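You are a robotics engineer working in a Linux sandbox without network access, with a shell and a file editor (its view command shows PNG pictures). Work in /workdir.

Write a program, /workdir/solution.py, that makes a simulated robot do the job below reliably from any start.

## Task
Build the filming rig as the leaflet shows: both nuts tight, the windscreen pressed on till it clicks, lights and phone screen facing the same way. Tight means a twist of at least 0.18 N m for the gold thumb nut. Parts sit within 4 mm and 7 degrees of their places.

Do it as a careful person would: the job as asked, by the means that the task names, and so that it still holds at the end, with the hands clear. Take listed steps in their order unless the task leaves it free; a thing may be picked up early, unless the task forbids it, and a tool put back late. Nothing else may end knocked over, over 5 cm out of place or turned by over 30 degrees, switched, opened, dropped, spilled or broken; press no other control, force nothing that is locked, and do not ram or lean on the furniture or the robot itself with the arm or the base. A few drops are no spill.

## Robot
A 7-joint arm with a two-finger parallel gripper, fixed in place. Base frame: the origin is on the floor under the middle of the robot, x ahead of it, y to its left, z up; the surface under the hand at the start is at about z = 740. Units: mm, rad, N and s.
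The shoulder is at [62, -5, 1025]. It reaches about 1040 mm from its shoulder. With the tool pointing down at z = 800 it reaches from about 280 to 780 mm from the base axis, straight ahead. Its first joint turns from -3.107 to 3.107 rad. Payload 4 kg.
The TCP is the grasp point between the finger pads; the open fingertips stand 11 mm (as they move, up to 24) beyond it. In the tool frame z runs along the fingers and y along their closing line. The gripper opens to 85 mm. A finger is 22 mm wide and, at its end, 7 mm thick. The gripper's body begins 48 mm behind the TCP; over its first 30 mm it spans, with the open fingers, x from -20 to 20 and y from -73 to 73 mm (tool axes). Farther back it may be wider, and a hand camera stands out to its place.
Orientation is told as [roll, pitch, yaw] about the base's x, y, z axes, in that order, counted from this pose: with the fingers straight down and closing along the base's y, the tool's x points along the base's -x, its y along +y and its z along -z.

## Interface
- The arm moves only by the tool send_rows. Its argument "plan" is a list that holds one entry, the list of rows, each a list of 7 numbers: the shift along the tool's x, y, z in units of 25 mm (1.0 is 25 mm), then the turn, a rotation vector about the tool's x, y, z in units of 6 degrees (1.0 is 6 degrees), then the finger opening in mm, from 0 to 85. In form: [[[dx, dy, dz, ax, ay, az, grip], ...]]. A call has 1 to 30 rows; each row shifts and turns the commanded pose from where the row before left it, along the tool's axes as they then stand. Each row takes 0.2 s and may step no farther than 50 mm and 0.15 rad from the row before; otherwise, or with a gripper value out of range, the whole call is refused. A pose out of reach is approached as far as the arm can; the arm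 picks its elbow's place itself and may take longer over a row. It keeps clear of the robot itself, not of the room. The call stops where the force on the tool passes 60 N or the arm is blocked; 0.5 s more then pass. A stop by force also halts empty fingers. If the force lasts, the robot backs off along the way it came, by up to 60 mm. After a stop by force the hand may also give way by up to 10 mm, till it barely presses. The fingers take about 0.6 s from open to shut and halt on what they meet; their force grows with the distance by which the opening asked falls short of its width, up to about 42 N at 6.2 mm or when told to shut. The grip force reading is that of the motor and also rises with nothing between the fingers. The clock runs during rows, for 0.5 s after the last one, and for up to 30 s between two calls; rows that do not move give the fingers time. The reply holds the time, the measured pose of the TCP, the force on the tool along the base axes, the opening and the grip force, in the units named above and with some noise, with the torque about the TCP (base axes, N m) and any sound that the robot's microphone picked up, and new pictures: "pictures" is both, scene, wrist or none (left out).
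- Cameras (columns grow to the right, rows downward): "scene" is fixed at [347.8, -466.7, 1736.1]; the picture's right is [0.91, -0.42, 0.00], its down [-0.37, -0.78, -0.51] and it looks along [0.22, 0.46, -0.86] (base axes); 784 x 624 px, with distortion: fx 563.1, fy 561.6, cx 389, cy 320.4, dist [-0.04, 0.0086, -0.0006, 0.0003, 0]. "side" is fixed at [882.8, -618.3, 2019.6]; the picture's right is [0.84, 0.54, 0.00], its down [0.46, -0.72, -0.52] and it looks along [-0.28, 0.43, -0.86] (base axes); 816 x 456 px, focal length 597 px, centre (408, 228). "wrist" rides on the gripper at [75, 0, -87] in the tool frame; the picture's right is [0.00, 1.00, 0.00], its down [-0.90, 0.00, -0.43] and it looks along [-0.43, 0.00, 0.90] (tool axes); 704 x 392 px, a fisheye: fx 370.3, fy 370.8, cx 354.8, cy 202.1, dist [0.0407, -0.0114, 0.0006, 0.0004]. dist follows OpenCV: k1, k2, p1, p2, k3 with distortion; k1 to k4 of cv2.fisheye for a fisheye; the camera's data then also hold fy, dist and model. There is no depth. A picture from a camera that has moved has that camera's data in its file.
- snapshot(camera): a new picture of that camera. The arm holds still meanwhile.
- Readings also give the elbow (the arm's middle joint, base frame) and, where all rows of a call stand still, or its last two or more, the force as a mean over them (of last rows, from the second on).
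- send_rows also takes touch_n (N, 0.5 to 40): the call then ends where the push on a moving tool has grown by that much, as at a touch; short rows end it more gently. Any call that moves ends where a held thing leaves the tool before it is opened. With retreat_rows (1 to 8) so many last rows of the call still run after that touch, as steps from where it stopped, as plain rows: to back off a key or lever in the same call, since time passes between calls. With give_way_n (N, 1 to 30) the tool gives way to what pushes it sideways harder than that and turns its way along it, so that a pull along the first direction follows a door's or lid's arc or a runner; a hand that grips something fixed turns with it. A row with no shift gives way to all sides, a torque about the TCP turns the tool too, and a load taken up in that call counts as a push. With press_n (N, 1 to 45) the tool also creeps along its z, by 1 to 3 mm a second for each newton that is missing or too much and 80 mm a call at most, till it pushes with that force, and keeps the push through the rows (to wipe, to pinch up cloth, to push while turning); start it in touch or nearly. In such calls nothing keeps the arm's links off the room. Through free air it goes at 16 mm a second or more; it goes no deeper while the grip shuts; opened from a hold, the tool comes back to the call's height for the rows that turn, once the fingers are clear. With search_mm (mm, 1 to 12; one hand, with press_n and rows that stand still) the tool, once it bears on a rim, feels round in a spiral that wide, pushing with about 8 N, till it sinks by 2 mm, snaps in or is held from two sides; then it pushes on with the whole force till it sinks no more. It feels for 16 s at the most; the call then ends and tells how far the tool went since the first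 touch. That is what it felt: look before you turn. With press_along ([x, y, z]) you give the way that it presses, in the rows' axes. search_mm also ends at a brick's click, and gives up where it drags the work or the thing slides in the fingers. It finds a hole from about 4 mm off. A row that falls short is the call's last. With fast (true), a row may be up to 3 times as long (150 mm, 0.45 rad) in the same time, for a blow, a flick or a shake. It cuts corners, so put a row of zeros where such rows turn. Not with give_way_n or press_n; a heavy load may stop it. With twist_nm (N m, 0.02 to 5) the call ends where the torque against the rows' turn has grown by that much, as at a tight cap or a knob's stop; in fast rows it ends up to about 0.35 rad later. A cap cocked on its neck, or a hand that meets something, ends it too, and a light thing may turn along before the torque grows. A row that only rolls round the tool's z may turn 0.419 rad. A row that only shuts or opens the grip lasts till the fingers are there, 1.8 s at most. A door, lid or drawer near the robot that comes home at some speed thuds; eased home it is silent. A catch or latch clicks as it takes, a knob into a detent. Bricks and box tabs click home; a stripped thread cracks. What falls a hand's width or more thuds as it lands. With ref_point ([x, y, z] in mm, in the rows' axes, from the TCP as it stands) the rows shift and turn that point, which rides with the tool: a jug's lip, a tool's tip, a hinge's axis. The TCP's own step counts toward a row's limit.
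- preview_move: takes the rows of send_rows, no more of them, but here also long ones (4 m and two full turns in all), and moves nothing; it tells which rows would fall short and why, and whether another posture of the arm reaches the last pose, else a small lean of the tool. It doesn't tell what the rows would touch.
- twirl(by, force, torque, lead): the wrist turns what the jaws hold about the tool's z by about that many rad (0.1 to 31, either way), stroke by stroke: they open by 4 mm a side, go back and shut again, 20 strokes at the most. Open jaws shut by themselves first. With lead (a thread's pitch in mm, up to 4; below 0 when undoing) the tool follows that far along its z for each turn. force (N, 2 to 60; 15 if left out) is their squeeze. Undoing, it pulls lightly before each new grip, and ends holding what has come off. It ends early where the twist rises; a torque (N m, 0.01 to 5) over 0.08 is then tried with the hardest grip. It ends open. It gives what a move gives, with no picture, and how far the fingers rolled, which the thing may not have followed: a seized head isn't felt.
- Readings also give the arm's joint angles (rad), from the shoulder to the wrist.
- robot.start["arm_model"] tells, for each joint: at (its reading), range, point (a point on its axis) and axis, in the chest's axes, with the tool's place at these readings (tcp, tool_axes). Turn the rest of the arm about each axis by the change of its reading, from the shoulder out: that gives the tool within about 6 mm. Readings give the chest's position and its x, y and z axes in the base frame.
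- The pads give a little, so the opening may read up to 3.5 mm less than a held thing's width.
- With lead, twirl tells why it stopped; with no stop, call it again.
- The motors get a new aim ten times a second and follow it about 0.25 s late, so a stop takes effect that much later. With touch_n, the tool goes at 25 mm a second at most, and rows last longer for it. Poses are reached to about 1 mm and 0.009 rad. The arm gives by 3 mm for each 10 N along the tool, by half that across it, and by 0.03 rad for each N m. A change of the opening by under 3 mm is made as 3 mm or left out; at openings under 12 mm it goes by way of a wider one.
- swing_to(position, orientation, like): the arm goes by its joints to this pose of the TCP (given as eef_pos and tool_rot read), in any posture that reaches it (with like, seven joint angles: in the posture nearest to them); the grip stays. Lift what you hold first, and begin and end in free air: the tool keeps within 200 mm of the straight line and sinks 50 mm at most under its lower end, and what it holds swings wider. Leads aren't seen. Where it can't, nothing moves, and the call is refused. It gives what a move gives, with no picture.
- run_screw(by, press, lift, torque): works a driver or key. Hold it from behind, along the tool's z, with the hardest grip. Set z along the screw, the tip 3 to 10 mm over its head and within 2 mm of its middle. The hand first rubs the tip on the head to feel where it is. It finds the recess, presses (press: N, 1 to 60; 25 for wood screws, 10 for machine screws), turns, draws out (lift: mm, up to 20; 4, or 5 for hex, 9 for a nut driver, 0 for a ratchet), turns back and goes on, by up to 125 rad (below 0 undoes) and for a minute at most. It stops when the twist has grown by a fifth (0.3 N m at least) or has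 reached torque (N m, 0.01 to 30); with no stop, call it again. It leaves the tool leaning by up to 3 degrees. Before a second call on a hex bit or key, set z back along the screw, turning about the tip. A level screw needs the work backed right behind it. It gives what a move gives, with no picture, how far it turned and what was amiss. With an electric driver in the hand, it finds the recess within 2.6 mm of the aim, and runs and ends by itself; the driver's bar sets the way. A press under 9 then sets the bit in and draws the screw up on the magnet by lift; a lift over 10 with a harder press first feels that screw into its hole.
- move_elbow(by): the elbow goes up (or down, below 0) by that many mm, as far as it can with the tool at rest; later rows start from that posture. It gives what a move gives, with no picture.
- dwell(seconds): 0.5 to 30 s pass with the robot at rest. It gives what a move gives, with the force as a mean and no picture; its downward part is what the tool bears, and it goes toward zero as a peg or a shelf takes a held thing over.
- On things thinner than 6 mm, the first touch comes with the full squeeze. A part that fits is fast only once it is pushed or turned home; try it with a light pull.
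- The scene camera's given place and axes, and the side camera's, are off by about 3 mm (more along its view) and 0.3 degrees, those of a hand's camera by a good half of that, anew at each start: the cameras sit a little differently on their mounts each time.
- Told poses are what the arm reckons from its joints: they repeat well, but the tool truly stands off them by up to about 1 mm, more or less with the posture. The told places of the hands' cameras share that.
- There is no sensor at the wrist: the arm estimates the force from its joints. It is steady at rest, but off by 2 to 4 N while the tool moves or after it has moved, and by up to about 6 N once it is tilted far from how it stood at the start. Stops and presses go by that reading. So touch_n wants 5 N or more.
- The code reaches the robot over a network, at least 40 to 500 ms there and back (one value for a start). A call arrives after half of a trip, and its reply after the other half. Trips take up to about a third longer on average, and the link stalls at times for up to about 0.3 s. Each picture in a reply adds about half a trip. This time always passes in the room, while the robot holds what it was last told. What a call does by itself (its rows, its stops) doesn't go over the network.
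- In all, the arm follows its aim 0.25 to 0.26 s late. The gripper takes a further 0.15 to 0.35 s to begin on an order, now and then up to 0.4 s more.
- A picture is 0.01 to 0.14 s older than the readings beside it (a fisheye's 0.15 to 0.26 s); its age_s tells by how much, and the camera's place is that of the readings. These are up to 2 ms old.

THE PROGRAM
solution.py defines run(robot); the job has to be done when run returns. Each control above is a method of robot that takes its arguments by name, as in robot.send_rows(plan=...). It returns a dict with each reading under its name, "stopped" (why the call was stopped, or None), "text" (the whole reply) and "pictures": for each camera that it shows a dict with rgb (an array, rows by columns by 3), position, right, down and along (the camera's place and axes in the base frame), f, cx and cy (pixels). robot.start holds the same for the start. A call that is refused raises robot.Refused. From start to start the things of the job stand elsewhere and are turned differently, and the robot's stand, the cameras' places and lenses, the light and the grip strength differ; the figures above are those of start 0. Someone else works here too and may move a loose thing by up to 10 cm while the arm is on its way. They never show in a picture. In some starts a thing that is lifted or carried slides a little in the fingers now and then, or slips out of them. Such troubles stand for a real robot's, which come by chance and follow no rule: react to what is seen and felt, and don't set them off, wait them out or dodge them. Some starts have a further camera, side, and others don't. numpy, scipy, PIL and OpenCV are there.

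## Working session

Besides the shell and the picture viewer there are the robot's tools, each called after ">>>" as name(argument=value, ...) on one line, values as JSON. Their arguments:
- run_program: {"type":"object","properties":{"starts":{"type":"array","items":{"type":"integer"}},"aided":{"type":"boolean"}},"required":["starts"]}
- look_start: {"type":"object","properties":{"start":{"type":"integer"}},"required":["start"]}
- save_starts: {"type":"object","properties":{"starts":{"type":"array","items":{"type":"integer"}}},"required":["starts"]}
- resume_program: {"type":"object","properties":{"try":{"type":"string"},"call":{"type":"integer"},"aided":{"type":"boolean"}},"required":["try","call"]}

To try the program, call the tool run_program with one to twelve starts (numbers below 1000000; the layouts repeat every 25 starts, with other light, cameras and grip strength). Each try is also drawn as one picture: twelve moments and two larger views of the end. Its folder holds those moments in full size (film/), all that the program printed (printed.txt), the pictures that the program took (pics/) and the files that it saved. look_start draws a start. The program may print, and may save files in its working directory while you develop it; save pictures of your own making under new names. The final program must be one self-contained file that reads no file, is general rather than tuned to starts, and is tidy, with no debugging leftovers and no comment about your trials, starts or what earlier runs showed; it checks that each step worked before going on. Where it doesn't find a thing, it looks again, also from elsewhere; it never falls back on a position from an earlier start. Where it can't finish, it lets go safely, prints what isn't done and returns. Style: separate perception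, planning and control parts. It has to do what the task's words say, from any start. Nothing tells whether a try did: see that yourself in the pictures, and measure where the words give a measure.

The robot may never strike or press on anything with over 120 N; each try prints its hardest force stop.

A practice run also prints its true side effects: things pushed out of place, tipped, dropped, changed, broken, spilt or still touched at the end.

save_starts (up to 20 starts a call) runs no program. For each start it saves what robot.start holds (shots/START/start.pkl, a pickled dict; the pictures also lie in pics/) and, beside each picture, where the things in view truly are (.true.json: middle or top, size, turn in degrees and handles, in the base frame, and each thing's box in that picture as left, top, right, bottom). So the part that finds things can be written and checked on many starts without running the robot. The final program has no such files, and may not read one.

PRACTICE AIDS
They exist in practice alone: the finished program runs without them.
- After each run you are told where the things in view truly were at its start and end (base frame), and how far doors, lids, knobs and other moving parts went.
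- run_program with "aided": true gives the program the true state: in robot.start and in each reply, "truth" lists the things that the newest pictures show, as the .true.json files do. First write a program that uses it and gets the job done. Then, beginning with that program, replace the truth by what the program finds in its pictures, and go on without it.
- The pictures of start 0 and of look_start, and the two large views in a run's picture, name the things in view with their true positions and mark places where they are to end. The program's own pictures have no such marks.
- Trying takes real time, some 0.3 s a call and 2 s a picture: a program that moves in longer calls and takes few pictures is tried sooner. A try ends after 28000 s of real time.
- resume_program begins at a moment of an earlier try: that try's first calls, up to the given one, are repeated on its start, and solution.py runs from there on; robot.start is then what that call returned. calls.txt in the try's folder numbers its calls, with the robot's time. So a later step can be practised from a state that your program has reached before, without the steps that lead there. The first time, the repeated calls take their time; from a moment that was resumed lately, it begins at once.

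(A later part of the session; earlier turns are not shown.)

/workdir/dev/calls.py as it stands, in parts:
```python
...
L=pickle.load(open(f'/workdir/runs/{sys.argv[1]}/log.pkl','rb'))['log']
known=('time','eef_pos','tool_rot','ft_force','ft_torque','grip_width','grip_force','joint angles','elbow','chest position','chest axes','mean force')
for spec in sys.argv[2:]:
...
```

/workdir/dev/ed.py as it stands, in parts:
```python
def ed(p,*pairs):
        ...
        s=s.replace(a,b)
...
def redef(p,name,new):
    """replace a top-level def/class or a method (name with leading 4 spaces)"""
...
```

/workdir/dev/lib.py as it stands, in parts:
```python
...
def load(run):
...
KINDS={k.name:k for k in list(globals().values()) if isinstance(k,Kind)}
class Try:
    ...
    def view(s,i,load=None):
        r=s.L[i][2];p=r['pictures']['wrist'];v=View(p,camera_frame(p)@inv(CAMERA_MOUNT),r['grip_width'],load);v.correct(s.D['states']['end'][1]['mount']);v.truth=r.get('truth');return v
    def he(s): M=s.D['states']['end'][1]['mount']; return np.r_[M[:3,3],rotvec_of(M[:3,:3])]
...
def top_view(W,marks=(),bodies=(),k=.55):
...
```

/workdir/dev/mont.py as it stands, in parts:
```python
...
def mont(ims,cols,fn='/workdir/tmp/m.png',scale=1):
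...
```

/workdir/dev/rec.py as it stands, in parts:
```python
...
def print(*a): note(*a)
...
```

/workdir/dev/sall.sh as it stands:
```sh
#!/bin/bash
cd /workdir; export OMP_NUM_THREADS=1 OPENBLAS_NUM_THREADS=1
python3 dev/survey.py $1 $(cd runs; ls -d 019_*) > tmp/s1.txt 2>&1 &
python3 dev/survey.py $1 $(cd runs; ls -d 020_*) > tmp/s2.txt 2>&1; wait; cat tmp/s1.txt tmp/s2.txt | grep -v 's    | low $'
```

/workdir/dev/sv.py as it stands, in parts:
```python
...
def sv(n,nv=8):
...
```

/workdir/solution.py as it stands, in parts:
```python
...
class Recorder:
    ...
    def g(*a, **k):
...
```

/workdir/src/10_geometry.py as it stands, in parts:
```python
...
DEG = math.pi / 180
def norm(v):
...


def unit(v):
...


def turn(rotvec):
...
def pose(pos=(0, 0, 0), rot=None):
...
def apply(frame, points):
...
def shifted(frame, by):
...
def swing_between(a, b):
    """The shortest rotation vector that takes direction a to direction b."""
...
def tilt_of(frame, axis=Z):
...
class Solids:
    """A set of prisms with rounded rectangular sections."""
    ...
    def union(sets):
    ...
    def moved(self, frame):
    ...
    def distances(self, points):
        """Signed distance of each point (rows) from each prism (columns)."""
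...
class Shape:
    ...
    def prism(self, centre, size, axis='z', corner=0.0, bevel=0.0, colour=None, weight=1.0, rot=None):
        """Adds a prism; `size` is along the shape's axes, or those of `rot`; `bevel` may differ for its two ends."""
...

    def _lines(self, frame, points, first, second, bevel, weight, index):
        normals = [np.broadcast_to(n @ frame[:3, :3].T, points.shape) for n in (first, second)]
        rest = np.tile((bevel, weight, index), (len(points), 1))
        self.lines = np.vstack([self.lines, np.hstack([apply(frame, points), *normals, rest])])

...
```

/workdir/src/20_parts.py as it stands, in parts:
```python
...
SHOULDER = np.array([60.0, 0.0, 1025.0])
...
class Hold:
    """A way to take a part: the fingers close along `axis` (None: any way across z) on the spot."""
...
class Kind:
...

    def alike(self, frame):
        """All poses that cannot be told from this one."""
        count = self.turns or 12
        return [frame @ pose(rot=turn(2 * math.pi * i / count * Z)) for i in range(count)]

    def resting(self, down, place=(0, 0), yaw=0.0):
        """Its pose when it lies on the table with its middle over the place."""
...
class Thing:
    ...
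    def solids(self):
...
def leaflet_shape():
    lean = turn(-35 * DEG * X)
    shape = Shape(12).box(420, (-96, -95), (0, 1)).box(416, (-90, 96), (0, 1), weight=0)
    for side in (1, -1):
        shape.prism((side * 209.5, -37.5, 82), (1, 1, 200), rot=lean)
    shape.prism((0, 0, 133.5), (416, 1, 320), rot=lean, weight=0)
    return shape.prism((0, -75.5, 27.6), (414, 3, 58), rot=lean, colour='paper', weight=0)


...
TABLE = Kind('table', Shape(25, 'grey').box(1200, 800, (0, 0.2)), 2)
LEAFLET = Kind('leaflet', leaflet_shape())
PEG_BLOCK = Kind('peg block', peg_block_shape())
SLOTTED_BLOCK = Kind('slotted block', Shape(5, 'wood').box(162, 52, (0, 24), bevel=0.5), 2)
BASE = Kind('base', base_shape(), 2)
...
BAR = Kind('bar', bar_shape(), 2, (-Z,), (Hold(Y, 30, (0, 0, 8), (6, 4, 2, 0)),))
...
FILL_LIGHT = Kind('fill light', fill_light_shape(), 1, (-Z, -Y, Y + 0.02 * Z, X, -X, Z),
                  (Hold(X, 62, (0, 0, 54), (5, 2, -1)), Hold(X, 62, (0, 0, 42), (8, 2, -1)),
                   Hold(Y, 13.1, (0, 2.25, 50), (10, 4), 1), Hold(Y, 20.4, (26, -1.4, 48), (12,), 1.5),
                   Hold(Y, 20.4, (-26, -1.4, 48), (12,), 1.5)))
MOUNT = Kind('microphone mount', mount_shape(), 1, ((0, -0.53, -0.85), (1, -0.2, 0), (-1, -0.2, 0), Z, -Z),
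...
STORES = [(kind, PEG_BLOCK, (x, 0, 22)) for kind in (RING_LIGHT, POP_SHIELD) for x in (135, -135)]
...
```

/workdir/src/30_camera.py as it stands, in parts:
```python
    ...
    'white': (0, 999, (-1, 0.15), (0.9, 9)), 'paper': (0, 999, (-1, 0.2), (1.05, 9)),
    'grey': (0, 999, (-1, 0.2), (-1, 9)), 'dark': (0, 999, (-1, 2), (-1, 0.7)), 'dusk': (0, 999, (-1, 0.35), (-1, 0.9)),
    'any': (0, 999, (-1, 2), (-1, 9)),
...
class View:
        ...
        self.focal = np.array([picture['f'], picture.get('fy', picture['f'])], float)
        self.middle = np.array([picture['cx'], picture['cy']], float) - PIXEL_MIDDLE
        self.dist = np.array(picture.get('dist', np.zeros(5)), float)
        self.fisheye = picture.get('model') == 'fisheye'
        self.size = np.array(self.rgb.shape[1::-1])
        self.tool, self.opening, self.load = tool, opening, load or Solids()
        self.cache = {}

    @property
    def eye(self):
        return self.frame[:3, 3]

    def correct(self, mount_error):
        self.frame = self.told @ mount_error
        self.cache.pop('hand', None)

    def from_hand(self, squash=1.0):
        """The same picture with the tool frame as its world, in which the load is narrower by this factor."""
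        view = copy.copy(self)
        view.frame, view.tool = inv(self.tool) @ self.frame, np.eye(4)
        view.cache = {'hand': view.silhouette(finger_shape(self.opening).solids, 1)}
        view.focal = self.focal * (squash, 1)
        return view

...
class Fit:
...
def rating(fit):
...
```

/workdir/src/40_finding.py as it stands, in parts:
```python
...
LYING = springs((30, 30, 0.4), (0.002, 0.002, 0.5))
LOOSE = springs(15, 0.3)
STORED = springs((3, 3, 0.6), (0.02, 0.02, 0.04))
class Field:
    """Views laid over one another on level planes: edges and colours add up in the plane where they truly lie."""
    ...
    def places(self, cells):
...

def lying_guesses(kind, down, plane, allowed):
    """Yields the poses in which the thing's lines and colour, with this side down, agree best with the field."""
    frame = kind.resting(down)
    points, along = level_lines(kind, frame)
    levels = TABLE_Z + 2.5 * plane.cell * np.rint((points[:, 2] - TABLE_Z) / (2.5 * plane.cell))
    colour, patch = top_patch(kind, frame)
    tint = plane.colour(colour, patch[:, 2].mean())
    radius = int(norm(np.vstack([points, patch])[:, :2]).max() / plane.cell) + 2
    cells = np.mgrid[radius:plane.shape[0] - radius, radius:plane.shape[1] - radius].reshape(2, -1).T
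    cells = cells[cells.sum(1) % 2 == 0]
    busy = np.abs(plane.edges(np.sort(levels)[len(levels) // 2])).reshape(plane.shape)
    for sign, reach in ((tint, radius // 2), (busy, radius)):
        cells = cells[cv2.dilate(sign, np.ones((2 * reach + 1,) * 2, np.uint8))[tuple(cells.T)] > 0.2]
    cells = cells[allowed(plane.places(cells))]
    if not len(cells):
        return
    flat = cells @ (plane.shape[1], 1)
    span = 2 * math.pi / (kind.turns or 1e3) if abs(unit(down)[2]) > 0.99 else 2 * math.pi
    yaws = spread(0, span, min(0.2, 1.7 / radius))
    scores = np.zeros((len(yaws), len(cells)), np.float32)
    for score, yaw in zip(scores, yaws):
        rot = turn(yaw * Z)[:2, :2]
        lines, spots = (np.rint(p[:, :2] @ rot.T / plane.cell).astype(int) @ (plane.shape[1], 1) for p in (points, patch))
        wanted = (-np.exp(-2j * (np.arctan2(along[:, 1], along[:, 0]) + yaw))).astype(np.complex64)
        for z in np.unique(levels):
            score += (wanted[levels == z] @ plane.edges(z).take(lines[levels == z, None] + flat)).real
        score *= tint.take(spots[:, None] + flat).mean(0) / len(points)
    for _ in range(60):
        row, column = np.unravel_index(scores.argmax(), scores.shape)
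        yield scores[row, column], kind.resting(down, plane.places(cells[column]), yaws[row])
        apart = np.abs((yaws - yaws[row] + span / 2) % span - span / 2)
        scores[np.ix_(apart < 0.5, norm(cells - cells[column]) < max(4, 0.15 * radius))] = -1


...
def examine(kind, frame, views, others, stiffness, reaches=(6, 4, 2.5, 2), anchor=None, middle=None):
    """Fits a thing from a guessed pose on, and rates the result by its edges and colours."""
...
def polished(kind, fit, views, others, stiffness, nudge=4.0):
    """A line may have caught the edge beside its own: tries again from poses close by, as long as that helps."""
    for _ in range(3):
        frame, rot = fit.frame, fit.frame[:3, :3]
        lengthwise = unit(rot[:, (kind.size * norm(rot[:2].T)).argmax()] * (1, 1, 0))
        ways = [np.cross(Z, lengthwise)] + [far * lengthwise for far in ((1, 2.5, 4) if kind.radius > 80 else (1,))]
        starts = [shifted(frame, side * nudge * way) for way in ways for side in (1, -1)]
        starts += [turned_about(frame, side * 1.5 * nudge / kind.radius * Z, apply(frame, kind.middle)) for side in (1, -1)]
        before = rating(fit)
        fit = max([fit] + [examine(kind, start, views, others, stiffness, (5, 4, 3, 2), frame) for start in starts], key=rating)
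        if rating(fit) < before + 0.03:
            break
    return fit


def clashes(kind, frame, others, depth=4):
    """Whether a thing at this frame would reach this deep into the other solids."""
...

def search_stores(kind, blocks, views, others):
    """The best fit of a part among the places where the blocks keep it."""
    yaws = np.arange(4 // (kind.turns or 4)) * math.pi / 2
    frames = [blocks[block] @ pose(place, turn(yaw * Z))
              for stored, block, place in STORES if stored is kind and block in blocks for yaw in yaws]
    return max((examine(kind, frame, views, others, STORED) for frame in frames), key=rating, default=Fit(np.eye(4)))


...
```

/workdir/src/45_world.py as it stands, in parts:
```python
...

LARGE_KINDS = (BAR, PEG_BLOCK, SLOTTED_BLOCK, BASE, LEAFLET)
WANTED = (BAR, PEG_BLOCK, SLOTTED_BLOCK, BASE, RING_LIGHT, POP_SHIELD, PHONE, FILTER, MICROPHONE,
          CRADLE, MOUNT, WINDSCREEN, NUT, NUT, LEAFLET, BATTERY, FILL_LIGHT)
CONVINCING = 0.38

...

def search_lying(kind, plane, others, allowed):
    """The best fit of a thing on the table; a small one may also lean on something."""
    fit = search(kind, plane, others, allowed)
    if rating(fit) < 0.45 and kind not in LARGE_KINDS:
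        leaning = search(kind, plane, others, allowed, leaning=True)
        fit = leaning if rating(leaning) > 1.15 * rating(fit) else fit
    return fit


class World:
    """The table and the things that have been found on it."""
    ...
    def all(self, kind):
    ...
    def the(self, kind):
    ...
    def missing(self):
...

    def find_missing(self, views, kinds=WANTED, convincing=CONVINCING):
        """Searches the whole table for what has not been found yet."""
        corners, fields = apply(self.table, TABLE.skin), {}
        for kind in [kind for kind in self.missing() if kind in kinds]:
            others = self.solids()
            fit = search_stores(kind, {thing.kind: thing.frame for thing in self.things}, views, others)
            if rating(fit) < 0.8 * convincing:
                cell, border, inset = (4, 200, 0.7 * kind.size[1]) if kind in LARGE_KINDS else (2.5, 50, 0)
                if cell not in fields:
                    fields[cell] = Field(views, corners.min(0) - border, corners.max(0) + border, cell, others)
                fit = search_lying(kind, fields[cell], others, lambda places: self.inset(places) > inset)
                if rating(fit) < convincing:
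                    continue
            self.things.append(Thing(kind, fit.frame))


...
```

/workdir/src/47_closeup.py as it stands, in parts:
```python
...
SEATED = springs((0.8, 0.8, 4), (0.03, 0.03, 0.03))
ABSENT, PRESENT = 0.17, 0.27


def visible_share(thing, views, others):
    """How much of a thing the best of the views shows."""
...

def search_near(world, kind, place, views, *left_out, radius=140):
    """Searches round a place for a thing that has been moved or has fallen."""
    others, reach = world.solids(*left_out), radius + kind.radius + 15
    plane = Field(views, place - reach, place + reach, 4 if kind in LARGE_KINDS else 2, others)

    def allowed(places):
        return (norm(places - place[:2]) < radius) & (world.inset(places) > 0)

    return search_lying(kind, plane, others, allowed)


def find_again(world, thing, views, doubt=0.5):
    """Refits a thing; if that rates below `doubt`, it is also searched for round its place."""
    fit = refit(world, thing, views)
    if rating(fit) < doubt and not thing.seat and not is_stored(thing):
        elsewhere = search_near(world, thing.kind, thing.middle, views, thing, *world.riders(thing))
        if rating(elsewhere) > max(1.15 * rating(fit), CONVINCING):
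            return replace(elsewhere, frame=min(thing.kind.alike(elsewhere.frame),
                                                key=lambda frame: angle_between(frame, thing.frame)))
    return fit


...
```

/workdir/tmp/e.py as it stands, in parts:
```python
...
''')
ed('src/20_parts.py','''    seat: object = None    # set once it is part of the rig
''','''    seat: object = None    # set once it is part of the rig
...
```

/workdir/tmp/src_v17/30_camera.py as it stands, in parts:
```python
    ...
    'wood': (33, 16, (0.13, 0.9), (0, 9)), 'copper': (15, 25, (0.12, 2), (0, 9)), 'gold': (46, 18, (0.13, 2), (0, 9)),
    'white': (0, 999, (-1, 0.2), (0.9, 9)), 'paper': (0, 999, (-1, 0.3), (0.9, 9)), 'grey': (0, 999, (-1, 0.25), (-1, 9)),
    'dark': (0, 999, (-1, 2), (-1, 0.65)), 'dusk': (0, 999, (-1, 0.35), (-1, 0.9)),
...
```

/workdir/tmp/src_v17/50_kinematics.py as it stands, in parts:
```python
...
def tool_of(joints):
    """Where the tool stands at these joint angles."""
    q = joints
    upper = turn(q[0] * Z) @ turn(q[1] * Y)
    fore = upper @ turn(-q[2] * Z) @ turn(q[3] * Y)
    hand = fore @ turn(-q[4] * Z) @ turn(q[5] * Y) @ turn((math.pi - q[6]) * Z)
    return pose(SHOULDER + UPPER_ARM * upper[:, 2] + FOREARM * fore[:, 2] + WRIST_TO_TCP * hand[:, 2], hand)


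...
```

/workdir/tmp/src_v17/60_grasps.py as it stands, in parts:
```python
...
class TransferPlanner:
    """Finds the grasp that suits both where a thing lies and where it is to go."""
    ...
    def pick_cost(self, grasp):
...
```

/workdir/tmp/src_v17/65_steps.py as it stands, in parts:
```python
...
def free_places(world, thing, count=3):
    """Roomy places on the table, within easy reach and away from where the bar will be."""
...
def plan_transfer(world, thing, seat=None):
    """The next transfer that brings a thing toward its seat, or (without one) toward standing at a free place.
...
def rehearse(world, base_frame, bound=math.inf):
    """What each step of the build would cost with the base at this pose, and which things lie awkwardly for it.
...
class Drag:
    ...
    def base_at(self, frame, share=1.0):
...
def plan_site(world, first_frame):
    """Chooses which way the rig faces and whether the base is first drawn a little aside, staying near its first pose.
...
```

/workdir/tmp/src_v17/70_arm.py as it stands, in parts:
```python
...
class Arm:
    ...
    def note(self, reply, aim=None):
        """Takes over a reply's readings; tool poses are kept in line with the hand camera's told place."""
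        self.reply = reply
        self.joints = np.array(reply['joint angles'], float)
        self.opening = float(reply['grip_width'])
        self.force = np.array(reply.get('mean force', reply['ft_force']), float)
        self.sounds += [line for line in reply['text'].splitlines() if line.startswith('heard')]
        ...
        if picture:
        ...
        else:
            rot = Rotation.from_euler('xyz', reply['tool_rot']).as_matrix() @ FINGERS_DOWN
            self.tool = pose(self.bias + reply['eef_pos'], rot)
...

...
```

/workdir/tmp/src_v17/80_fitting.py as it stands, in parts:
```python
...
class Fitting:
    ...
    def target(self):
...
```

```bash
cd /workdir && export OMP_NUM_THREADS=1 OPENBLAS_NUM_THREADS=1; python3 - <<'P'
import sys; sys.path.insert(0,'dev')
from ed import *
ed('src/30_camera.py',"'grey': (0, 999, (-1, 0.2), (-1, 9))","'grey': (0, 999, (-1, 0.25), (-1, 9))",
"""    def from_hand(self""","""    def set_load(self, solids):
        self.load = solids
        self.cache.pop('hand', None)

    def from_hand(self""")
ed('src/10_geometry.py',"""    def _lines(self""","""    def join(self, other, frame):
        \"\"\"Adds another shape, standing at this frame.\"\"\"
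        def renumbered(prisms):
            return np.where(prisms < 0, -1, prisms + len(self.solids))

        lines, barrels, rot = other.lines, other.barrels, frame[:3, :3].T
        lines = [apply(frame, lines[:, :3]), lines[:, 3:6] @ rot, lines[:, 6:9] @ rot, lines[:, 9:11], renumbered(lines[:, 11:])]
        barrels = [apply(frame, barrels[:, :3]), barrels[:, 3:6] @ rot, barrels[:, 6:8], renumbered(barrels[:, 8:])]
        self.lines, self.barrels = np.vstack([self.lines, np.hstack(lines)]), np.vstack([self.barrels, np.hstack(barrels)])
        self.solids = Solids.union([self.solids, other.solids.moved(frame)])
        self.colours += other.colours

    def _lines(self""")
ed('src/20_parts.py',"""    def alike(self""","""    @property
    def large(self):
        return bool(self.size[0] > 150)

    def alike(self""","""Hold(Y, 20.4, (-26, -1.4, 48), (12,), 1.5)))""","""Hold(Y, 20.4, (-26, -1.4, 48), (12,), 1.5)), {-1: 'any'})""")
ed('src/40_finding.py',"""        ways = [np.cross(Z, lengthwise)] + [far * lengthwise for far in ((1, 2.5, 4) if kind.radius > 80 else (1,))]
""","""        ways = [far * way for way in (lengthwise, np.cross(Z, lengthwise)) for far in ((1, 2.5, 4) if kind.large else (1,))]
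""")
redef('src/40_finding.py','search','''
def search(kind, plane, others, allowed, propped=False):
    """The best fit of a thing that lies somewhere in the field: on the table, or propped up by something."""
    rests = [kind.resting(down) for down in kind.downs]
    if propped:
        rests = [shifted(frame, 20 * Z) for frame in rests]
        rests += [kind.resting(turn(swing_between(-Z, unit(down))) @ (slope * way - Z)) for down in kind.downs
                  for way in (X, Y, -X, -Y) for slope in ((0.3,) if len(kind.downs) > 2 else (0.3, 0.75))]
    guesses = [itertools.islice((guess for guess in lying_guesses(kind, rest, plane, allowed)
                                 if not clashes(kind, guess[1], others, 9 if propped else 6)), 10) for rest in rests]
    ranked = sorted(((score * 0.95 ** rank, frame) for some in guesses for rank, (score, frame) in enumerate(some)),
                    key=lambda guess: -guess[0])
    fits, stiffness = [], LOOSE if propped else LYING
    for score, frame in ranked[:30 if propped else 14]:
        if score > 0.35 * ranked[0][0]:
            reach = 2 * plane.cell * max(v.focal[0] / norm(v.eye - frame[:3, 3]) for v in plane.views)
            fit = examine(kind, frame, plane.views, others, stiffness, (max(reach, 5), max(reach / 2, 4), 3, 2, 2))
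            if not clashes(kind, fit.frame, others):
                fits.append(fit)
    fits = [polished(kind, fit, plane.views, others, stiffness) for fit in sorted(fits, key=rating)[-2:]]
    return max(fits, key=rating, default=Fit(np.eye(4)))
''')
ed('src/40_finding.py','''def lying_guesses(kind, down, plane, allowed):
    """Yields the poses in which the thing's lines and colour, with this side down, agree best with the field."""
    frame = kind.resting(down)
''','''def lying_guesses(kind, frame, plane, allowed):
    """Shifts and turns a thing, which rests at the origin, over the field; yields where its lines and colour agree best."""
''',"if abs(unit(down)[2]) > 0.99 else","if abs(frame[2, 2]) > 0.99 else",
"kind.resting(down, plane.places(cells[column]), yaws[row])","pose((*plane.places(cells[column]), 0), turn(yaws[row] * Z)) @ frame")
ed('src/45_world.py',"LARGE_KINDS = (BAR, PEG_BLOCK, SLOTTED_BLOCK, BASE, LEAFLET)\n","","CONVINCING = 0.38","ABSENT, PRESENT, CONVINCING, CERTAIN = 0.15, 0.25, 0.34, 0.45    # ratings of a fit")
redef('src/45_world.py','search_lying','')
redef('src/45_world.py','    find_missing','''
    def search_stores(self, kind, views, *left_out):
        """The best fit of a part among the places where the blocks keep it."""
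        frames = [block.frame @ pose(place, turn(quarters * math.pi / 2 * Z))
                  for stored, block_kind, place in STORES if stored is kind
                  for block in self.all(block_kind) for quarters in range(4 // (kind.turns or 4))]
        others = self.solids(*left_out)
        return max((examine(kind, frame, views, others, STORED) for frame in frames), key=rating, default=Fit(np.eye(4)))

    def search_near(self, kind, place, radius, views, *left_out):
        """The best fit of a thing round a place. The table's edges easily pass for a thing's, so fits there count less."""
        others, reach = self.solids(*left_out), radius + kind.radius + 15
        plane = Field(views, place - reach, place + reach, 4 if kind.large else 2, others)

        def allowed(places):
            return (norm(places - place[:2]) < radius) & (self.inset(places) > 0)

        def best(propped):
            fit = search(kind, plane, others, allowed, propped)
            return replace(fit, score=fit.score * (0.7 if self.inset(apply(fit.frame, kind.skin)).min() < 8 else 1))

        lying = best(False)
        propped = lying if rating(lying) > 0.55 or kind.large else best(True)
        return propped if rating(propped) > 1.15 * rating(lying) else lying

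    def find_missing(self, views, kinds=WANTED, convincing=CONVINCING):
        """Searches the whole table for what has not been found yet."""
        corners, fields = apply(self.table, TABLE.skin), {}
        for kind in [kind for kind in self.missing() if kind in kinds]:
            fit, others = self.search_stores(kind, views), self.solids()
            if rating(fit) < 0.85 * convincing:
                cell, border, inset = (4, 200, 0.7 * kind.size[1]) if kind.large else (2.5, 50, 35)
                if cell not in fields:
                    fields[cell] = Field(views, corners.min(0) - border, corners.max(0) + border, cell, others)
                fit = search(kind, fields[cell], others, lambda places: self.inset(places) > inset)
                if 0 < rating(fit) < CERTAIN:
                    fit = max(fit, self.search_near(kind, apply(fit.frame, kind.middle), 70, views), key=rating)
                if rating(fit) < convincing:
                    continue
            self.things.append(Thing(kind, fit.frame))
''')
redef('src/40_finding.py','search_stores','')
redef('src/47_closeup.py','search_near','')
ed('src/47_closeup.py',"ABSENT, PRESENT = 0.17, 0.27\n","","search_near(world, thing.kind, thing.middle, views, thing,","world.search_near(thing.kind, thing.middle, 140, views, thing,")
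P
dev/sall.sh 8; cat runs/017_*/notes.txt | grep -E "confirm" | awk '{print $4}' | tr '\n' ' ' | cut -c1-50; python3 - <<'P'
import re,glob,collections,numpy as np
np.set_printoptions(precision=2,suppress=True)
C=collections.defaultdict(list);H=collections.defaultdict(list)
for f in glob.glob('/workdir/runs/01[67]_*/notes.txt'):
    seat=None;held=False
    for l in open(f):
        m=re.search(r'=== seat \d+ (.*?) t ',l)
        if m: seat=m[1]
        m=re.search(r'confirm \S+ ([\d.]+)\(([\d.]+)/([\d.]+)/(\d+)',l)
        if m: C[seat].append([float(x) for x in m.groups()])
        m=re.search(r'refit (.*?) ([\d.]+)\(([\d.]+)/([\d.]+)/(\d+)',l)
        if m and seat: H[seat,m[1]].append([float(x) for x in m.groups()[1:]])
for k,v in list(C.items())+list(H.items()):
    if len(v)>3: print(k,len(v),'min',np.min(v,0),'med',np.median(v,0))
P
```

```text
start103 35s  | ERR fill light e1 t-0 y-42 | low 
start112 32s    | low microphone 0.60/0.74
start118 45s    | low pop shield 0.60/0.64, fill light 0.54/0.74
start120 41s    | low fill light 0.56/0.75
start123 38s  | ERR fill light e145 t73 y-135 | low 
0.83(0.96/0.94/66)[0.76 0.78(0.82/1.00/103)[0.88 0
battery 9 min [ 0.73  0.89  0.88 60.  ] med [ 0.83  0.95  0.96 66.  ]
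bar 9 min [ 0.7   0.74  1.   85.  ] med [  0.78   0.83   1.   103.  ]
thumb nut 12 min [ 0.39  0.73  0.61 31.  ] med [ 0.48  0.83  0.65 36.5 ]
microphone mount 6 min [  0.43   0.84   0.53 111.  ] med [  0.69   0.85   0.85 120.5 ]
fill light 6 min [  0.54   0.64   0.86 109.  ] med [  0.6    0.66   0.95 176.5 ]
phone cradle 6 min [  0.39   0.49   0.81 257.  ] med [  0.48   0.58   0.86 280.  ]
ring light 5 min [ 0.77  0.84  0.99 80.  ] med [ 0.84  0.91  1.   81.  ]
microphone 5 min [ 0.09  0.63  0.17 46.  ] med [ 0.33  0.71  0.55 55.  ]
phone 5 min [ 0.36  0.77  0.49 36.  ] med [ 0.53  0.85  0.65 80.  ]
light filter 4 min [ 0.    0.66  0.   58.  ] med [ 0.32  0.8   0.43 68.5 ]
pop shield 4 min [ 0.26  0.64  0.32 43.  ] med [ 0.41  0.7   0.7  53.  ]
('battery', 'battery') 24 min [ 0.    0.    0.86 66.  ] med [ 0.89  0.94  0.99 78.  ]
('battery', 'base') 21 min [  0.54   0.58   0.95 245.  ] med [  0.73   0.76   0.98 377.  ]
('bar', 'bar') 18 min [ 0.74  0.76  1.   95.  ] med [  0.83   0.86   1.   160.5 ]
('bar', 'base') 18 min [  0.62   0.68   0.9  173.  ] med [  0.71   0.75   0.96 256.  ]
('thumb nut', 'thumb nut') 31 min [ 0.  0.  0. 32.] med [ 0.73  0.84  0.96 47.  ]
('thumb nut', 'bar') 27 min [ 0.67  0.69  0.97 91.  ] med [  0.8    0.82   1.   212.  ]
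('microphone mount', 'microphone mount') 14 min [  0.47   0.67   0.58 132.  ] med [  0.71   0.8    0.96 210.  ]
('microphone mount', 'bar') 13 min [  0.66   0.67   0.94 132.  ] med [  0.76   0.79   1.   268.  ]
('fill light', 'fill light') 17 min [  0.5    0.55   0.9  191.  ] med [  0.58   0.6    1.   305.  ]
('fill light', 'bar') 14 min [0. 0. 0. 0.] med [  0.83   0.85   1.   241.5 ]
('phone cradle', 'phone cradle') 12 min [  0.4    0.59   0.69 279.  ] med [  0.55   0.62   0.9  431.  ]
('phone cradle', 'bar') 12 min [  0.65   0.67   0.92 194.  ] med [  0.74   0.78   0.98 300.5 ]
('ring light', 'ring light') 12 min [  0.81   0.83   0.97 153.  ] med [  0.86   0.9    1.   202.  ]
('ring light', 'bar') 12 min [ 0.27  0.46  0.65 54.  ] med [ 0.77  0.81  1.   81.5 ]
('microphone', 'microphone') 10 min [ 0.41  0.58  0.6  50.  ] med [ 0.43  0.66  0.71 79.  ]
('microphone', 'microphone mount') 10 min [  0.52   0.75   0.72 121.  ] med [  0.76   0.81   0.96 159.  ]
('phone', 'phone') 10 min [ 0.36  0.74  0.53 45.  ] med [  0.56   0.79   0.77 128.  ]
('phone', 'phone cradle') 10 min [ 0.32  0.59  0.45 94.  ] med [  0.48   0.67   0.77 242.  ]
('light filter', 'light filter') 10 min [ 0.38  0.64  0.6  78.  ] med [  0.62   0.71   0.95 121.  ]
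('light filter', 'fill light') 21 min [ 0.5   0.53  0.87 30.  ] med [  0.61   0.66   0.98 152.  ]
('pop shield', 'pop shield') 8 min [ 0.64  0.78  0.82 96.  ] med [  0.68   0.81   0.88 128.5 ]
('pop shield', 'microphone mount') 8 min [  0.76   0.8    0.97 122.  ] med [  0.78   0.82   0.98 149.  ]
('windscreen', 'windscreen') 18 min [ 0.    0.05  0.   39.  ] med [ 0.57  0.93  0.67 63.  ]
('windscreen', 'microphone') 7 min [ 0.19  0.54  0.32 26.  ] med [ 0.42  0.68  0.73 55.  ]
```

```bash
cd /workdir && export OMP_NUM_THREADS=1 OPENBLAS_NUM_THREADS=1; cat > tmp/a.py <<'P'
exec(open('/workdir/dev/lib.py').read()); exec(open('/workdir/dev/sv.py').read())
k=FILL_LIGHT
V,W,truth,sc=sv(123); t=W.the(k); f=examine(k,t.frame,V,W.solids(t),STORED,(2,)); print(t.middle,f.score,f.colour,f.amount,visible_share(t,V,W.solids(t)),W.solids(t).distances(apply(t.frame,k.skin)).min())
P
python3 tmp/a.py; cat dev/worlds.py
```

```text
[794.29  26.09 749.85] 0.5793508660624068 0.75 177.37324091562354 0.21951219512195122 -1.0635061696917205
# worlds from truth, for offline planning
exec(open('/workdir/dev/lib.py').read())
def truth_world(s):
    T=pickle.load(open('/workdir/tmp/truth0.pkl','rb'))[s]; W=World()
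    K={'rig base':BASE,'battery':BATTERY,'rig bar':BAR,'nut':NUT,'ring light':RING_LIGHT,'cradle':CRADLE,'fill':FILL_LIGHT,'mount':MOUNT,'filter':FILTER,'pencil':MICROPHONE,'purple phone':PHONE,'pop':POP_SHIELD,'windscreen':WINDSCREEN,'rig leaflet':LEAFLET}
    for t in T:
        k=[v for n,v in K.items() if n in t['name']]
        if not k: continue
        k=k[0];R=turn(t['yaw']*DEG*Z)@turn(t['tilt']*DEG*X)
        if k is FILL_LIGHT:
            d={3:'009_start28',21:'010_start46',23:'010_start48'}.get(s)
            if d: R=dict(pickle.load(open(f'/workdir/tmp/det_{d}.pkl','rb'))[0])['fill light'][:3,:3]
        F=pose(t['centre']-R@k.middle,R)
        if not any(x[0] is k for x in STORES): F[2,3]-=apply(F,k.skin)[:,2].min()-740
        W.things.append(Thing(k,F))
    for b,k,x in ((PEG_BLOCK,RING_LIGHT,135),(SLOTTED_BLOCK,PHONE,61)):
        F=W.the(k).frame@pose(rot=turn(90*DEG*Z))@pose((-x,0,0));F[2,3]=740;W.things.append(Thing(b,F))
    try: W.table=pickle.load(open(f'/workdir/tmp/table{s}.pkl','rb'))[0];L=pickle.load(open(f'/workdir/tmp/table{s}.pkl','rb'))[1]
    except FileNotFoundError:
        d=pickle.load(open(f'/workdir/shots/{s}/start.pkl','rb'));tool=pose(d['eef_pos'],FINGERS_DOWN)
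        V=[View(p,tool,85) for p in d['pictures'].values()];c=W.the(BASE).middle-SHOULDER
        W.find_table(V,math.atan2(c[1],c[0]));P=apply(W.table,TABLE.skin)
        L=W.search_table(LEAFLET,Field(V,P.min(0)-200,P.max(0)+200,5,W.solids()),W.solids());print('leaf',s,rating(L),L.frame[:3,3],W.table[:3,3]);L=L.frame
        pickle.dump((W.table,L),open(f'/workdir/tmp/table{s}.pkl','wb'))
    if not W.all(LEAFLET): W.things.append(Thing(LEAFLET,L))
    return W
if __name__=='__main__':
    for s in map(int,sys.argv[1:]):
        W=truth_world(s);b=W.the(BASE);t0=time.time()
        facing,drag,awk=plan_site(W,b.frame);t1=time.time()
        b.frame=F=(drag.base_at(b.frame) if drag else b.frame)@facing;c=rehearse(W,F)[0];out=''
        for t in awk:
            out+=' | '+t.kind.name
            for _ in range(3):
                x=plan_transfer(W,t);out+=' %.1f'%x.cost if x else ' NONE'
                if not x: break
                t.frame=x.target.frame
                if tilt_of(t.frame)<.7: break
        print(s,'front %4.0f'%(math.atan2(-F[1,1],-F[0,1])/DEG),' '.join('%3.1f'%x if x<99 else ' XX' for x in c),'%.0f+%.0fs'%(t1-t0,time.time()-t1),drag and (drag.side,round(drag.angle/DEG),drag.slide) or '',out,flush=True)
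```

```bash
cd /workdir && export OMP_NUM_THREADS=1 OPENBLAS_NUM_THREADS=1; python3 - <<'P'
import sys; sys.path.insert(0,'dev')
from ed import *
ed('src/20_parts.py',"shape.prism((0, 0, 133.5), (416, 1, 320), rot=lean, weight=0)","shape.prism(133.5 * Z + 14.5 * lean @ Y, (416, 30, 320), rot=lean, weight=0)")
import pickle,glob
for f in ['runs/017_start53/log.pkl','runs/017_start55/log.pkl']:
  for i,(n,k,r) in enumerate(pickle.load(open(f,'rb'))['log']):
    if n=='twirl': print(i,r['time'],r['eef_pos'],r['grip_width'],r['stopped'],'|',[l for l in r['text'].split('\n') if l.split(':')[0] not in r][:3], {a:b for a,b in r.items() if a not in ('time','eef_pos','tool_rot','ft_force','ft_torque','grip_width','grip_force','joint angles','elbow','chest position','chest axes','text','pictures','truth','stopped')})
P
cat > dev/worlds.py <<'P'
# planning on the surveyed worlds
exec(open('/workdir/dev/lib.py').read()); exec(open('/workdir/dev/sv.py').read())
def world_of(n):
    st=pickle.load(open(glob.glob(f'/workdir/tmp/sv_*_start{n}.pkl')[0],'rb')); return World(st['table'],[Thing(KINDS[n],f) for n,f,i in st['things']])
if __name__=='__main__':
    for s in map(int,sys.argv[1:]):
        W=world_of(s);b=W.the(BASE);t0=time.time()
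        facing,drag,awk=plan_site(W,b.frame);t1=time.time()
        b.frame=F=(drag.base_at(b.frame) if drag else b.frame)@facing;c=rehearse(W,F)[0];out=''
        for t in awk:
            out+=' | '+t.kind.name
            for _ in range(3):
                x=plan_transfer(W,t);out+=' %.1f'%x.cost if x else ' NONE'
                if not x: break
                t.frame=x.target.frame
                if tilt_of(t.frame)<.7: break
        print(s,'%4.0f'%(math.atan2(-F[1,1],-F[0,1])/DEG),' '.join('%.0f'%x if x<99 else 'XX' for x in c),'%.0f+%.0fs'%(t1-t0,time.time()-t1),drag and (drag.side,round(drag.angle/DEG),drag.slide) or '',out,flush=True)
P
(python3 dev/survey.py 8 020_start123; python3 dev/worlds.py $(seq 114 123)) > tmp/w2.txt 2>&1 & python3 dev/worlds.py $(seq 100 113); wait; cat tmp/w2.txt
```

```text
113 265.8 [572.2, 266.5, 851.7] 41.1 None | [] {'mean force': [-1.32, -0.58, 0.28], 'fingers rolled': 15.533, 'strokes': 6, 'real': 75.36233472824097}
114 337.6 [571.8, 266.4, 849.2] 41.1 None | [] {'mean force': [-0.36, -1.04, 1.21], 'fingers rolled': 15.708, 'strokes': 6, 'real': 73.93949341773987}
115 386.8 [571.8, 266.3, 848.6] 41.1 the twist at the wrist rose to the torque asked for | [] {'mean force': [0.16, 0.06, 0.88], 'fingers rolled': 6.51, 'strokes': 5, 'real': 54.56475353240967}
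138 481.6 [432.4, 259.4, 852.9] 41.4 None | [] {'mean force': [-1.54, -0.62, 0.93], 'fingers rolled': 16.232, 'strokes': 6, 'real': 63.002872467041016}
139 553.8 [431.9, 259.5, 850.8] 41.1 None | [] {'mean force': [-0.15, -0.46, 0.85], 'fingers rolled': 15.708, 'strokes': 6, 'real': 72.67179775238037}
140 593.5 [431.6, 259.5, 850.4] 41.1 the twist at the wrist rose to the torque asked for | [] {'mean force': [-1.4, -0.24, 1.78], 'fingers rolled': 5.62, 'strokes': 4, 'real': 44.40909123420715}
149 354.2 [463.9, 212.4, 855.6] 41.5 None | [] {'mean force': [-1.39, 0.85, 0.32], 'fingers rolled': 17.279, 'strokes': 6, 'real': 71.99050903320312}
150 414.0 [464.2, 212.5, 855.3] 41.5 None | [] {'mean force': [0.99, 1.71, -0.21], 'fingers rolled': 12.566, 'strokes': 5, 'real': 61.309446573257446}
151 466.1 [464.0, 211.9, 854.2] 41.5 the twist at the wrist rose to the torque asked for | [] {'mean force': [0.24, 0.83, -0.06], 'fingers rolled': 7.854, 'strokes': 5, 'real': 60.19092559814453}
193 594.2 [326.4, 189.0, 852.8] 42.5 None | [] {'mean force': [-1.74, -0.12, -0.02], 'fingers rolled': 15.184, 'strokes': 6, 'real': 62.1282696723938}
194 653.9 [326.5, 188.6, 850.8] 41.5 None | [] {'mean force': [-0.54, -0.03, -0.52], 'fingers rolled': 12.566, 'strokes': 5, 'real': 65.20842170715332}
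195 718.2 [326.7, 188.2, 848.9] 41.5 the twist at the wrist rose to the torque asked for | [] {'mean force': [-0.14, 0.85, 0.02], 'fingers rolled': 10.105, 'strokes': 6, 'real': 72.52055716514587}
100   95 1 0 0 0 1 3 0 0 0 1 0 0 0 2+1s  
101   -1 0 2 0 0 6 6 0 0 1 1 3 0 0 8+4s (1, 10, 0)  | microphone mount 9.3 | fill light 9.4 5.5
102 -156 0 1 0 0 0 6 0 0 1 0 0 0 0 11+2s (-1, 17, 0)  | fill light 5.8
103  -87 0 0 0 0 1 6 0 1 0 1 4 0 1 2+3s   | fill light 11.1
104  -10 0 0 0 0 1 7 0 0 0 1 1 2 1 10+3s (1, -10, 0)  | fill light 10.3 6.5
105  -81 1 0 0 0 0 6 0 0 0 0 0 0 0 7+3s (1, -10, 0)  | fill light 9.1 5.5
106  123 2 0 0 2 1 6 0 0 0 0 0 0 1 2+3s   | fill light 11.4 5.6
107  136 0 0 0 6 1 6 1 0 0 0 0 0 6 6+4s   | thumb nut 4.0 | fill light 9.2 5.7 | windscreen 3.5
108  -96 0 0 0 0 0 6 0 1 0 0 0 0 0 2+1s   | fill light 8.2
109  177 0 0 0 0 0 6 0 0 0 0 0 0 0 2+2s   | fill light 9.5 5.8
110  -60 0 0 0 0 0 6 0 0 0 0 0 0 0 1+2s   | fill light 9.7 6.0
111 -170 0 0 0 6 1 6 0 0 3 0 0 1 0 5+2s (1, 10, 15)  | thumb nut 3.6 | fill light 9.6
112   -3 1 0 0 0 0 3 1 0 0 1 0 1 1 3+1s (-1, -10, 0) 
113  -15 0 0 0 0 1 6 0 0 0 1 0 0 6 3+2s   | fill light 6.1 | windscreen 3.5
start123 44s MISSING fill light | ERR leaflet e16 t0 y1 | low 
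114  -77 0 0 0 0 2 6 0 0 0 1 0 0 0 2+2s   | fill light 9.5 5.8
115  -10 1 0 0 6 2 2 0 0 0 0 0 1 0 9+1s (1, -10, 0)  | thumb nut 3.5
116  -57 0 0 0 0 0 6 3 1 0 0 0 1 0 4+1s (-1, -10, 0)  | fill light 7.8
117  -27 1 2 0 0 1 6 0 0 0 0 0 0 0 3+23s   | fill light NONE
118  -35 0 0 0 0 0 6 0 1 0 1 1 0 0 1+23s   | fill light NONE
119 -154 1 0 0 6 1 6 0 0 0 1 0 0 0 2+2s   | thumb nut 3.6 | fill light 9.0 5.3
120 -109 0 0 0 0 1 6 0 0 0 0 0 0 0 2+1s   | fill light 5.8
121   89 0 0 0 0 0 2 1 0 0 0 0 0 0 1+1s  
122  -21 0 1 0 0 0 6 0 1 0 1 1 0 2 9+2s (1, 10, 0)  | fill light 8.9 5.2
Traceback (most recent call last):
  File "/workdir/dev/worlds.py", line 8, in <module>
    facing,drag,awk=plan_site(W,b.frame);t1=time.time()
                    ~~~~~~~~~^^^^^^^^^^^
  File "/workdir/src/65_steps.py", line 175, in plan_site
    costs, awkward = rehearse(world, frame @ facing, bound)
                     ~~~~~~~~^^^^^^^^^^^^^^^^^^^^^^^^^^^^^^
  File "/workdir/src/65_steps.py", line 105, in rehearse
    cost, thing = 2 * crowding(seat_room(trial, seat) / 1.5 - 2), spare[0]
                                                                  ~~~~~^^^
IndexError: list index out of range
```

```bash
cd /workdir && export OMP_NUM_THREADS=1 OPENBLAS_NUM_THREADS=1; python3 - <<'P'
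import sys; sys.path.insert(0,'dev')
from ed import *
ed('src/20_parts.py',"shape.prism(133.5 * Z + 14.5 * lean @ Y, (416, 30, 320), rot=lean, weight=0)","""shape.prism((0, 0, 133.5), (416, 1, 320), rot=lean, weight=0)
    shape.prism((0, 12, 125), (416, 30, 280), rot=lean, weight=0)""")
redef('src/45_world.py','    find_missing','''
    def search_table(self, kind, plane):
        """The best fit of a thing anywhere on the table; doubtful places are searched more closely."""
        best, tried = Fit(np.eye(4)), [SHOULDER[:2]]

        def allowed(places):
            untried = (norm(places[:, None] - tried) > 70).all(1)
            return untried & (self.inset(places) > (0.7 * kind.size[1] if kind.large else 35))

        while rating(best) < CONVINCING and len(tried) < 5:
            fit = search(kind, plane, self.solids(), allowed)
            if rating(fit) > CERTAIN or not fit.amount:
                return max(best, fit, key=rating)
            place = apply(fit.frame, kind.middle)
            best = max(best, fit, self.search_near(kind, place, 70, plane.views), key=rating)
            tried.append(place[:2])
        return best

    def find_missing(self, views, kinds=WANTED, convincing=CONVINCING):
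        """Searches the blocks and the whole table for what has not been found yet."""
        corners, fields = apply(self.table, TABLE.skin), {}
        for kind in [kind for kind in self.missing() if kind in kinds]:
            fit = self.search_stores(kind, views)
            if rating(fit) < 0.85 * convincing:
                cell, border = (4, 200) if kind.large else (2.5, 50)
                if cell not in fields:
                    fields[cell] = Field(views, corners.min(0) - border, corners.max(0) + border, cell, self.solids())
                fit = self.search_table(kind, fields[cell])
                if rating(fit) < convincing:
                    continue
            self.things.append(Thing(kind, fit.frame))
''')
P
(python3 dev/survey.py 8 020_start123; python3 dev/worlds.py 123) > tmp/w2.txt 2>&1 &
cat > tmp/a.py <<'P'
__name__='x'; import sys,types; sys.modules['x']=types.ModuleType('x'); exec(open('/workdir/dev/worlds.py').read())
ims=[]
for n in (117,118):
    W=world_of(n); t=W.the(FILL_LIGHT); ims.append(top_view(W,free_places(W,t),k=.62)[60:760,:1000])
    P=TransferPlanner(W,t); ok=[(round(c,1),round(tilt_of(tool,-Z)/DEG),round(tilt_of(g.hand,-Z)/DEG),round(g.lean/DEG),round(P.pick_cost(g),1)) for c,tool,gs in P.picks for g in gs if P.pick_cost(g)<99]
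    print(n,norm((t.middle-SHOULDER)[:2]),len(P.picks),len(ok),ok[:12])
mont(ims,2,scale=.8)
P
python3 tmp/a.py; wait; cat tmp/w2.txt
```

```text
117 762.3521704765122 134 0 []
118 691.2816845337642 152 0 []
start123 59s    | low 
123 -160 6 0 0 6 1 1 0 0 3 0 0 0 0 4+2s   | battery 6.2 | thumb nut 3.6
```

View /workdir/tmp/m.png

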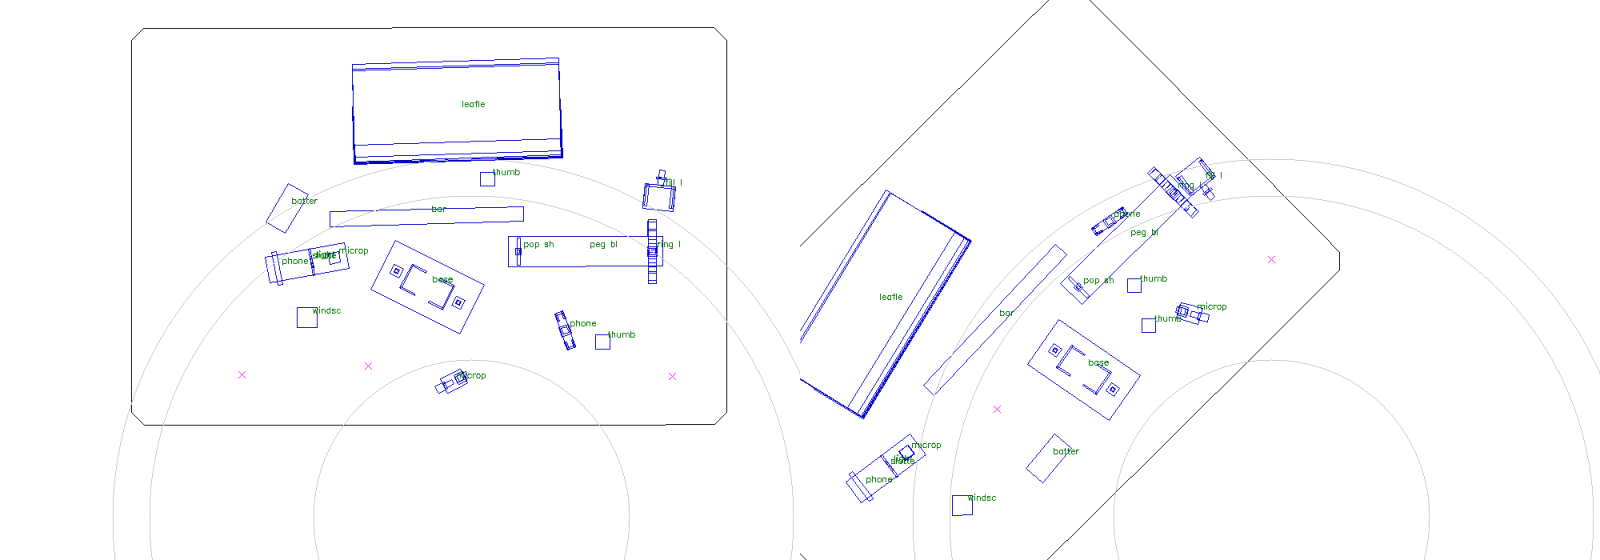

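```bash
cd /workdir && python3 - <<'P'
import re,glob,collections,pickle,numpy as np
C=collections.defaultdict(list)
for f in sorted(glob.glob('/workdir/runs/01[67]_*/notes.txt')):
    for l in open(f):
        m=re.search(r'=== seat \d+ (.*?) t ',l)
        if m: seat=m[1]
        m=re.search(r'enter (\w).* short (\S+)',l)
        if m: C[seat].append(('' if m[1]=='T' else 'x')+'%.0f'%float(m[2]))
        m=re.search(r' home (\w)\w+ (\S+)',l)
        if m: C[seat][-1]+='>'+('' if m[1]=='T' else 'x')+'%.1f'%float(m[2])
        m=re.search(r' pressed (\S+)',l)
        if m: C[seat][-1]+='p%.1f'%float(m[1])
for k,v in C.items(): print(k,' '.join(v))
S=collections.Counter()
for f in sorted(glob.glob('/workdir/runs/01[67]_*/log.pkl')):
    for i,(n,k,r) in enumerate(pickle.load(open(f,'rb'))['log']):
        if isinstance(r,str): S[n,r[:60]]+=1
        elif r.get('stopped'):
            S[n,re.sub(r'[\d.]+','#',r['stopped'])]+=1
            if 'left' in r['stopped']: print(f[-18:-8],i,r['grip_width'])
for k,v in S.items(): print(v,k)
P
```

```text
battery 2>x-3.4p0.9 4>-0.4 0>0.2 x5 3>-0.2 x6 4>x4.0p0.9 4>0.6 4>0.9 3>0.8 x5 1>1.3
bar 2>x1.9p1.5 1>0.6 0>-0.3 2>1.5p1.1 4>x3.5p0.9 1>0.6 1>0.7 1>0.6 1>1.3
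thumb nut 7 6 4 6 7 7 6 7 6 7 6 6
microphone mount -0>-0.7 -0>-0.5 -1>x-5.0p-0.4 1>0.5 x13 0>0.0 -0>-0.5
fill light -0>-0.4 -1>-1.1 -2>x-2.1p-0.6 x15 1>0.8 x14 11>x11.0p-1.3 0>0.1
phone cradle -1>-0.6 11>-1.3 -1>-0.7 -0>-0.1 -2>x-2.7p-2.8 -1>-1.2
ring light -2>x-2.5p-0.1 -2>-1.8 -1>-1.4 -1>-0.7 -1>-1.1
microphone 1>0.6 -1>-0.6 -0>x-2.3p-0.3 -1>-0.6 0>-0.1
phone 1>0.9 -0>-0.2 4>x4.2p-0.1 0>0.1 0>-0.1
light filter 33>0.2 x-9 x-10 x-7 x-5 x-9 x48 40>x37.7p-5.5 31>-0.1 4>x4.6p0.7
pop shield -0>-0.3 -1>-1.6 6>x5.6p-1.1 -1>-1.9
windscreen 1>x-4.3 1>x-2.7 3>x-5.7p-0.6
17_start52 69 35.3
17_start52 259 0.0
11 ('swing_to', 'it found no way there; nothing moved')
94 ('send_rows', "stopped in row #: the force on the tool changed by as much as was asked; the commanded pose now lies on the row's line, as far along as the tool got")
12 ('twirl', 'the twist at the wrist rose to the torque asked for')
2 ('send_rows', 'stopped in row #: it sank and bears again, or is held from two sides; the commanded pose is now the measured one')
2 ('send_rows', 'stopped in row #: the held thing left the tool; the commanded pose is now the measured one')
```

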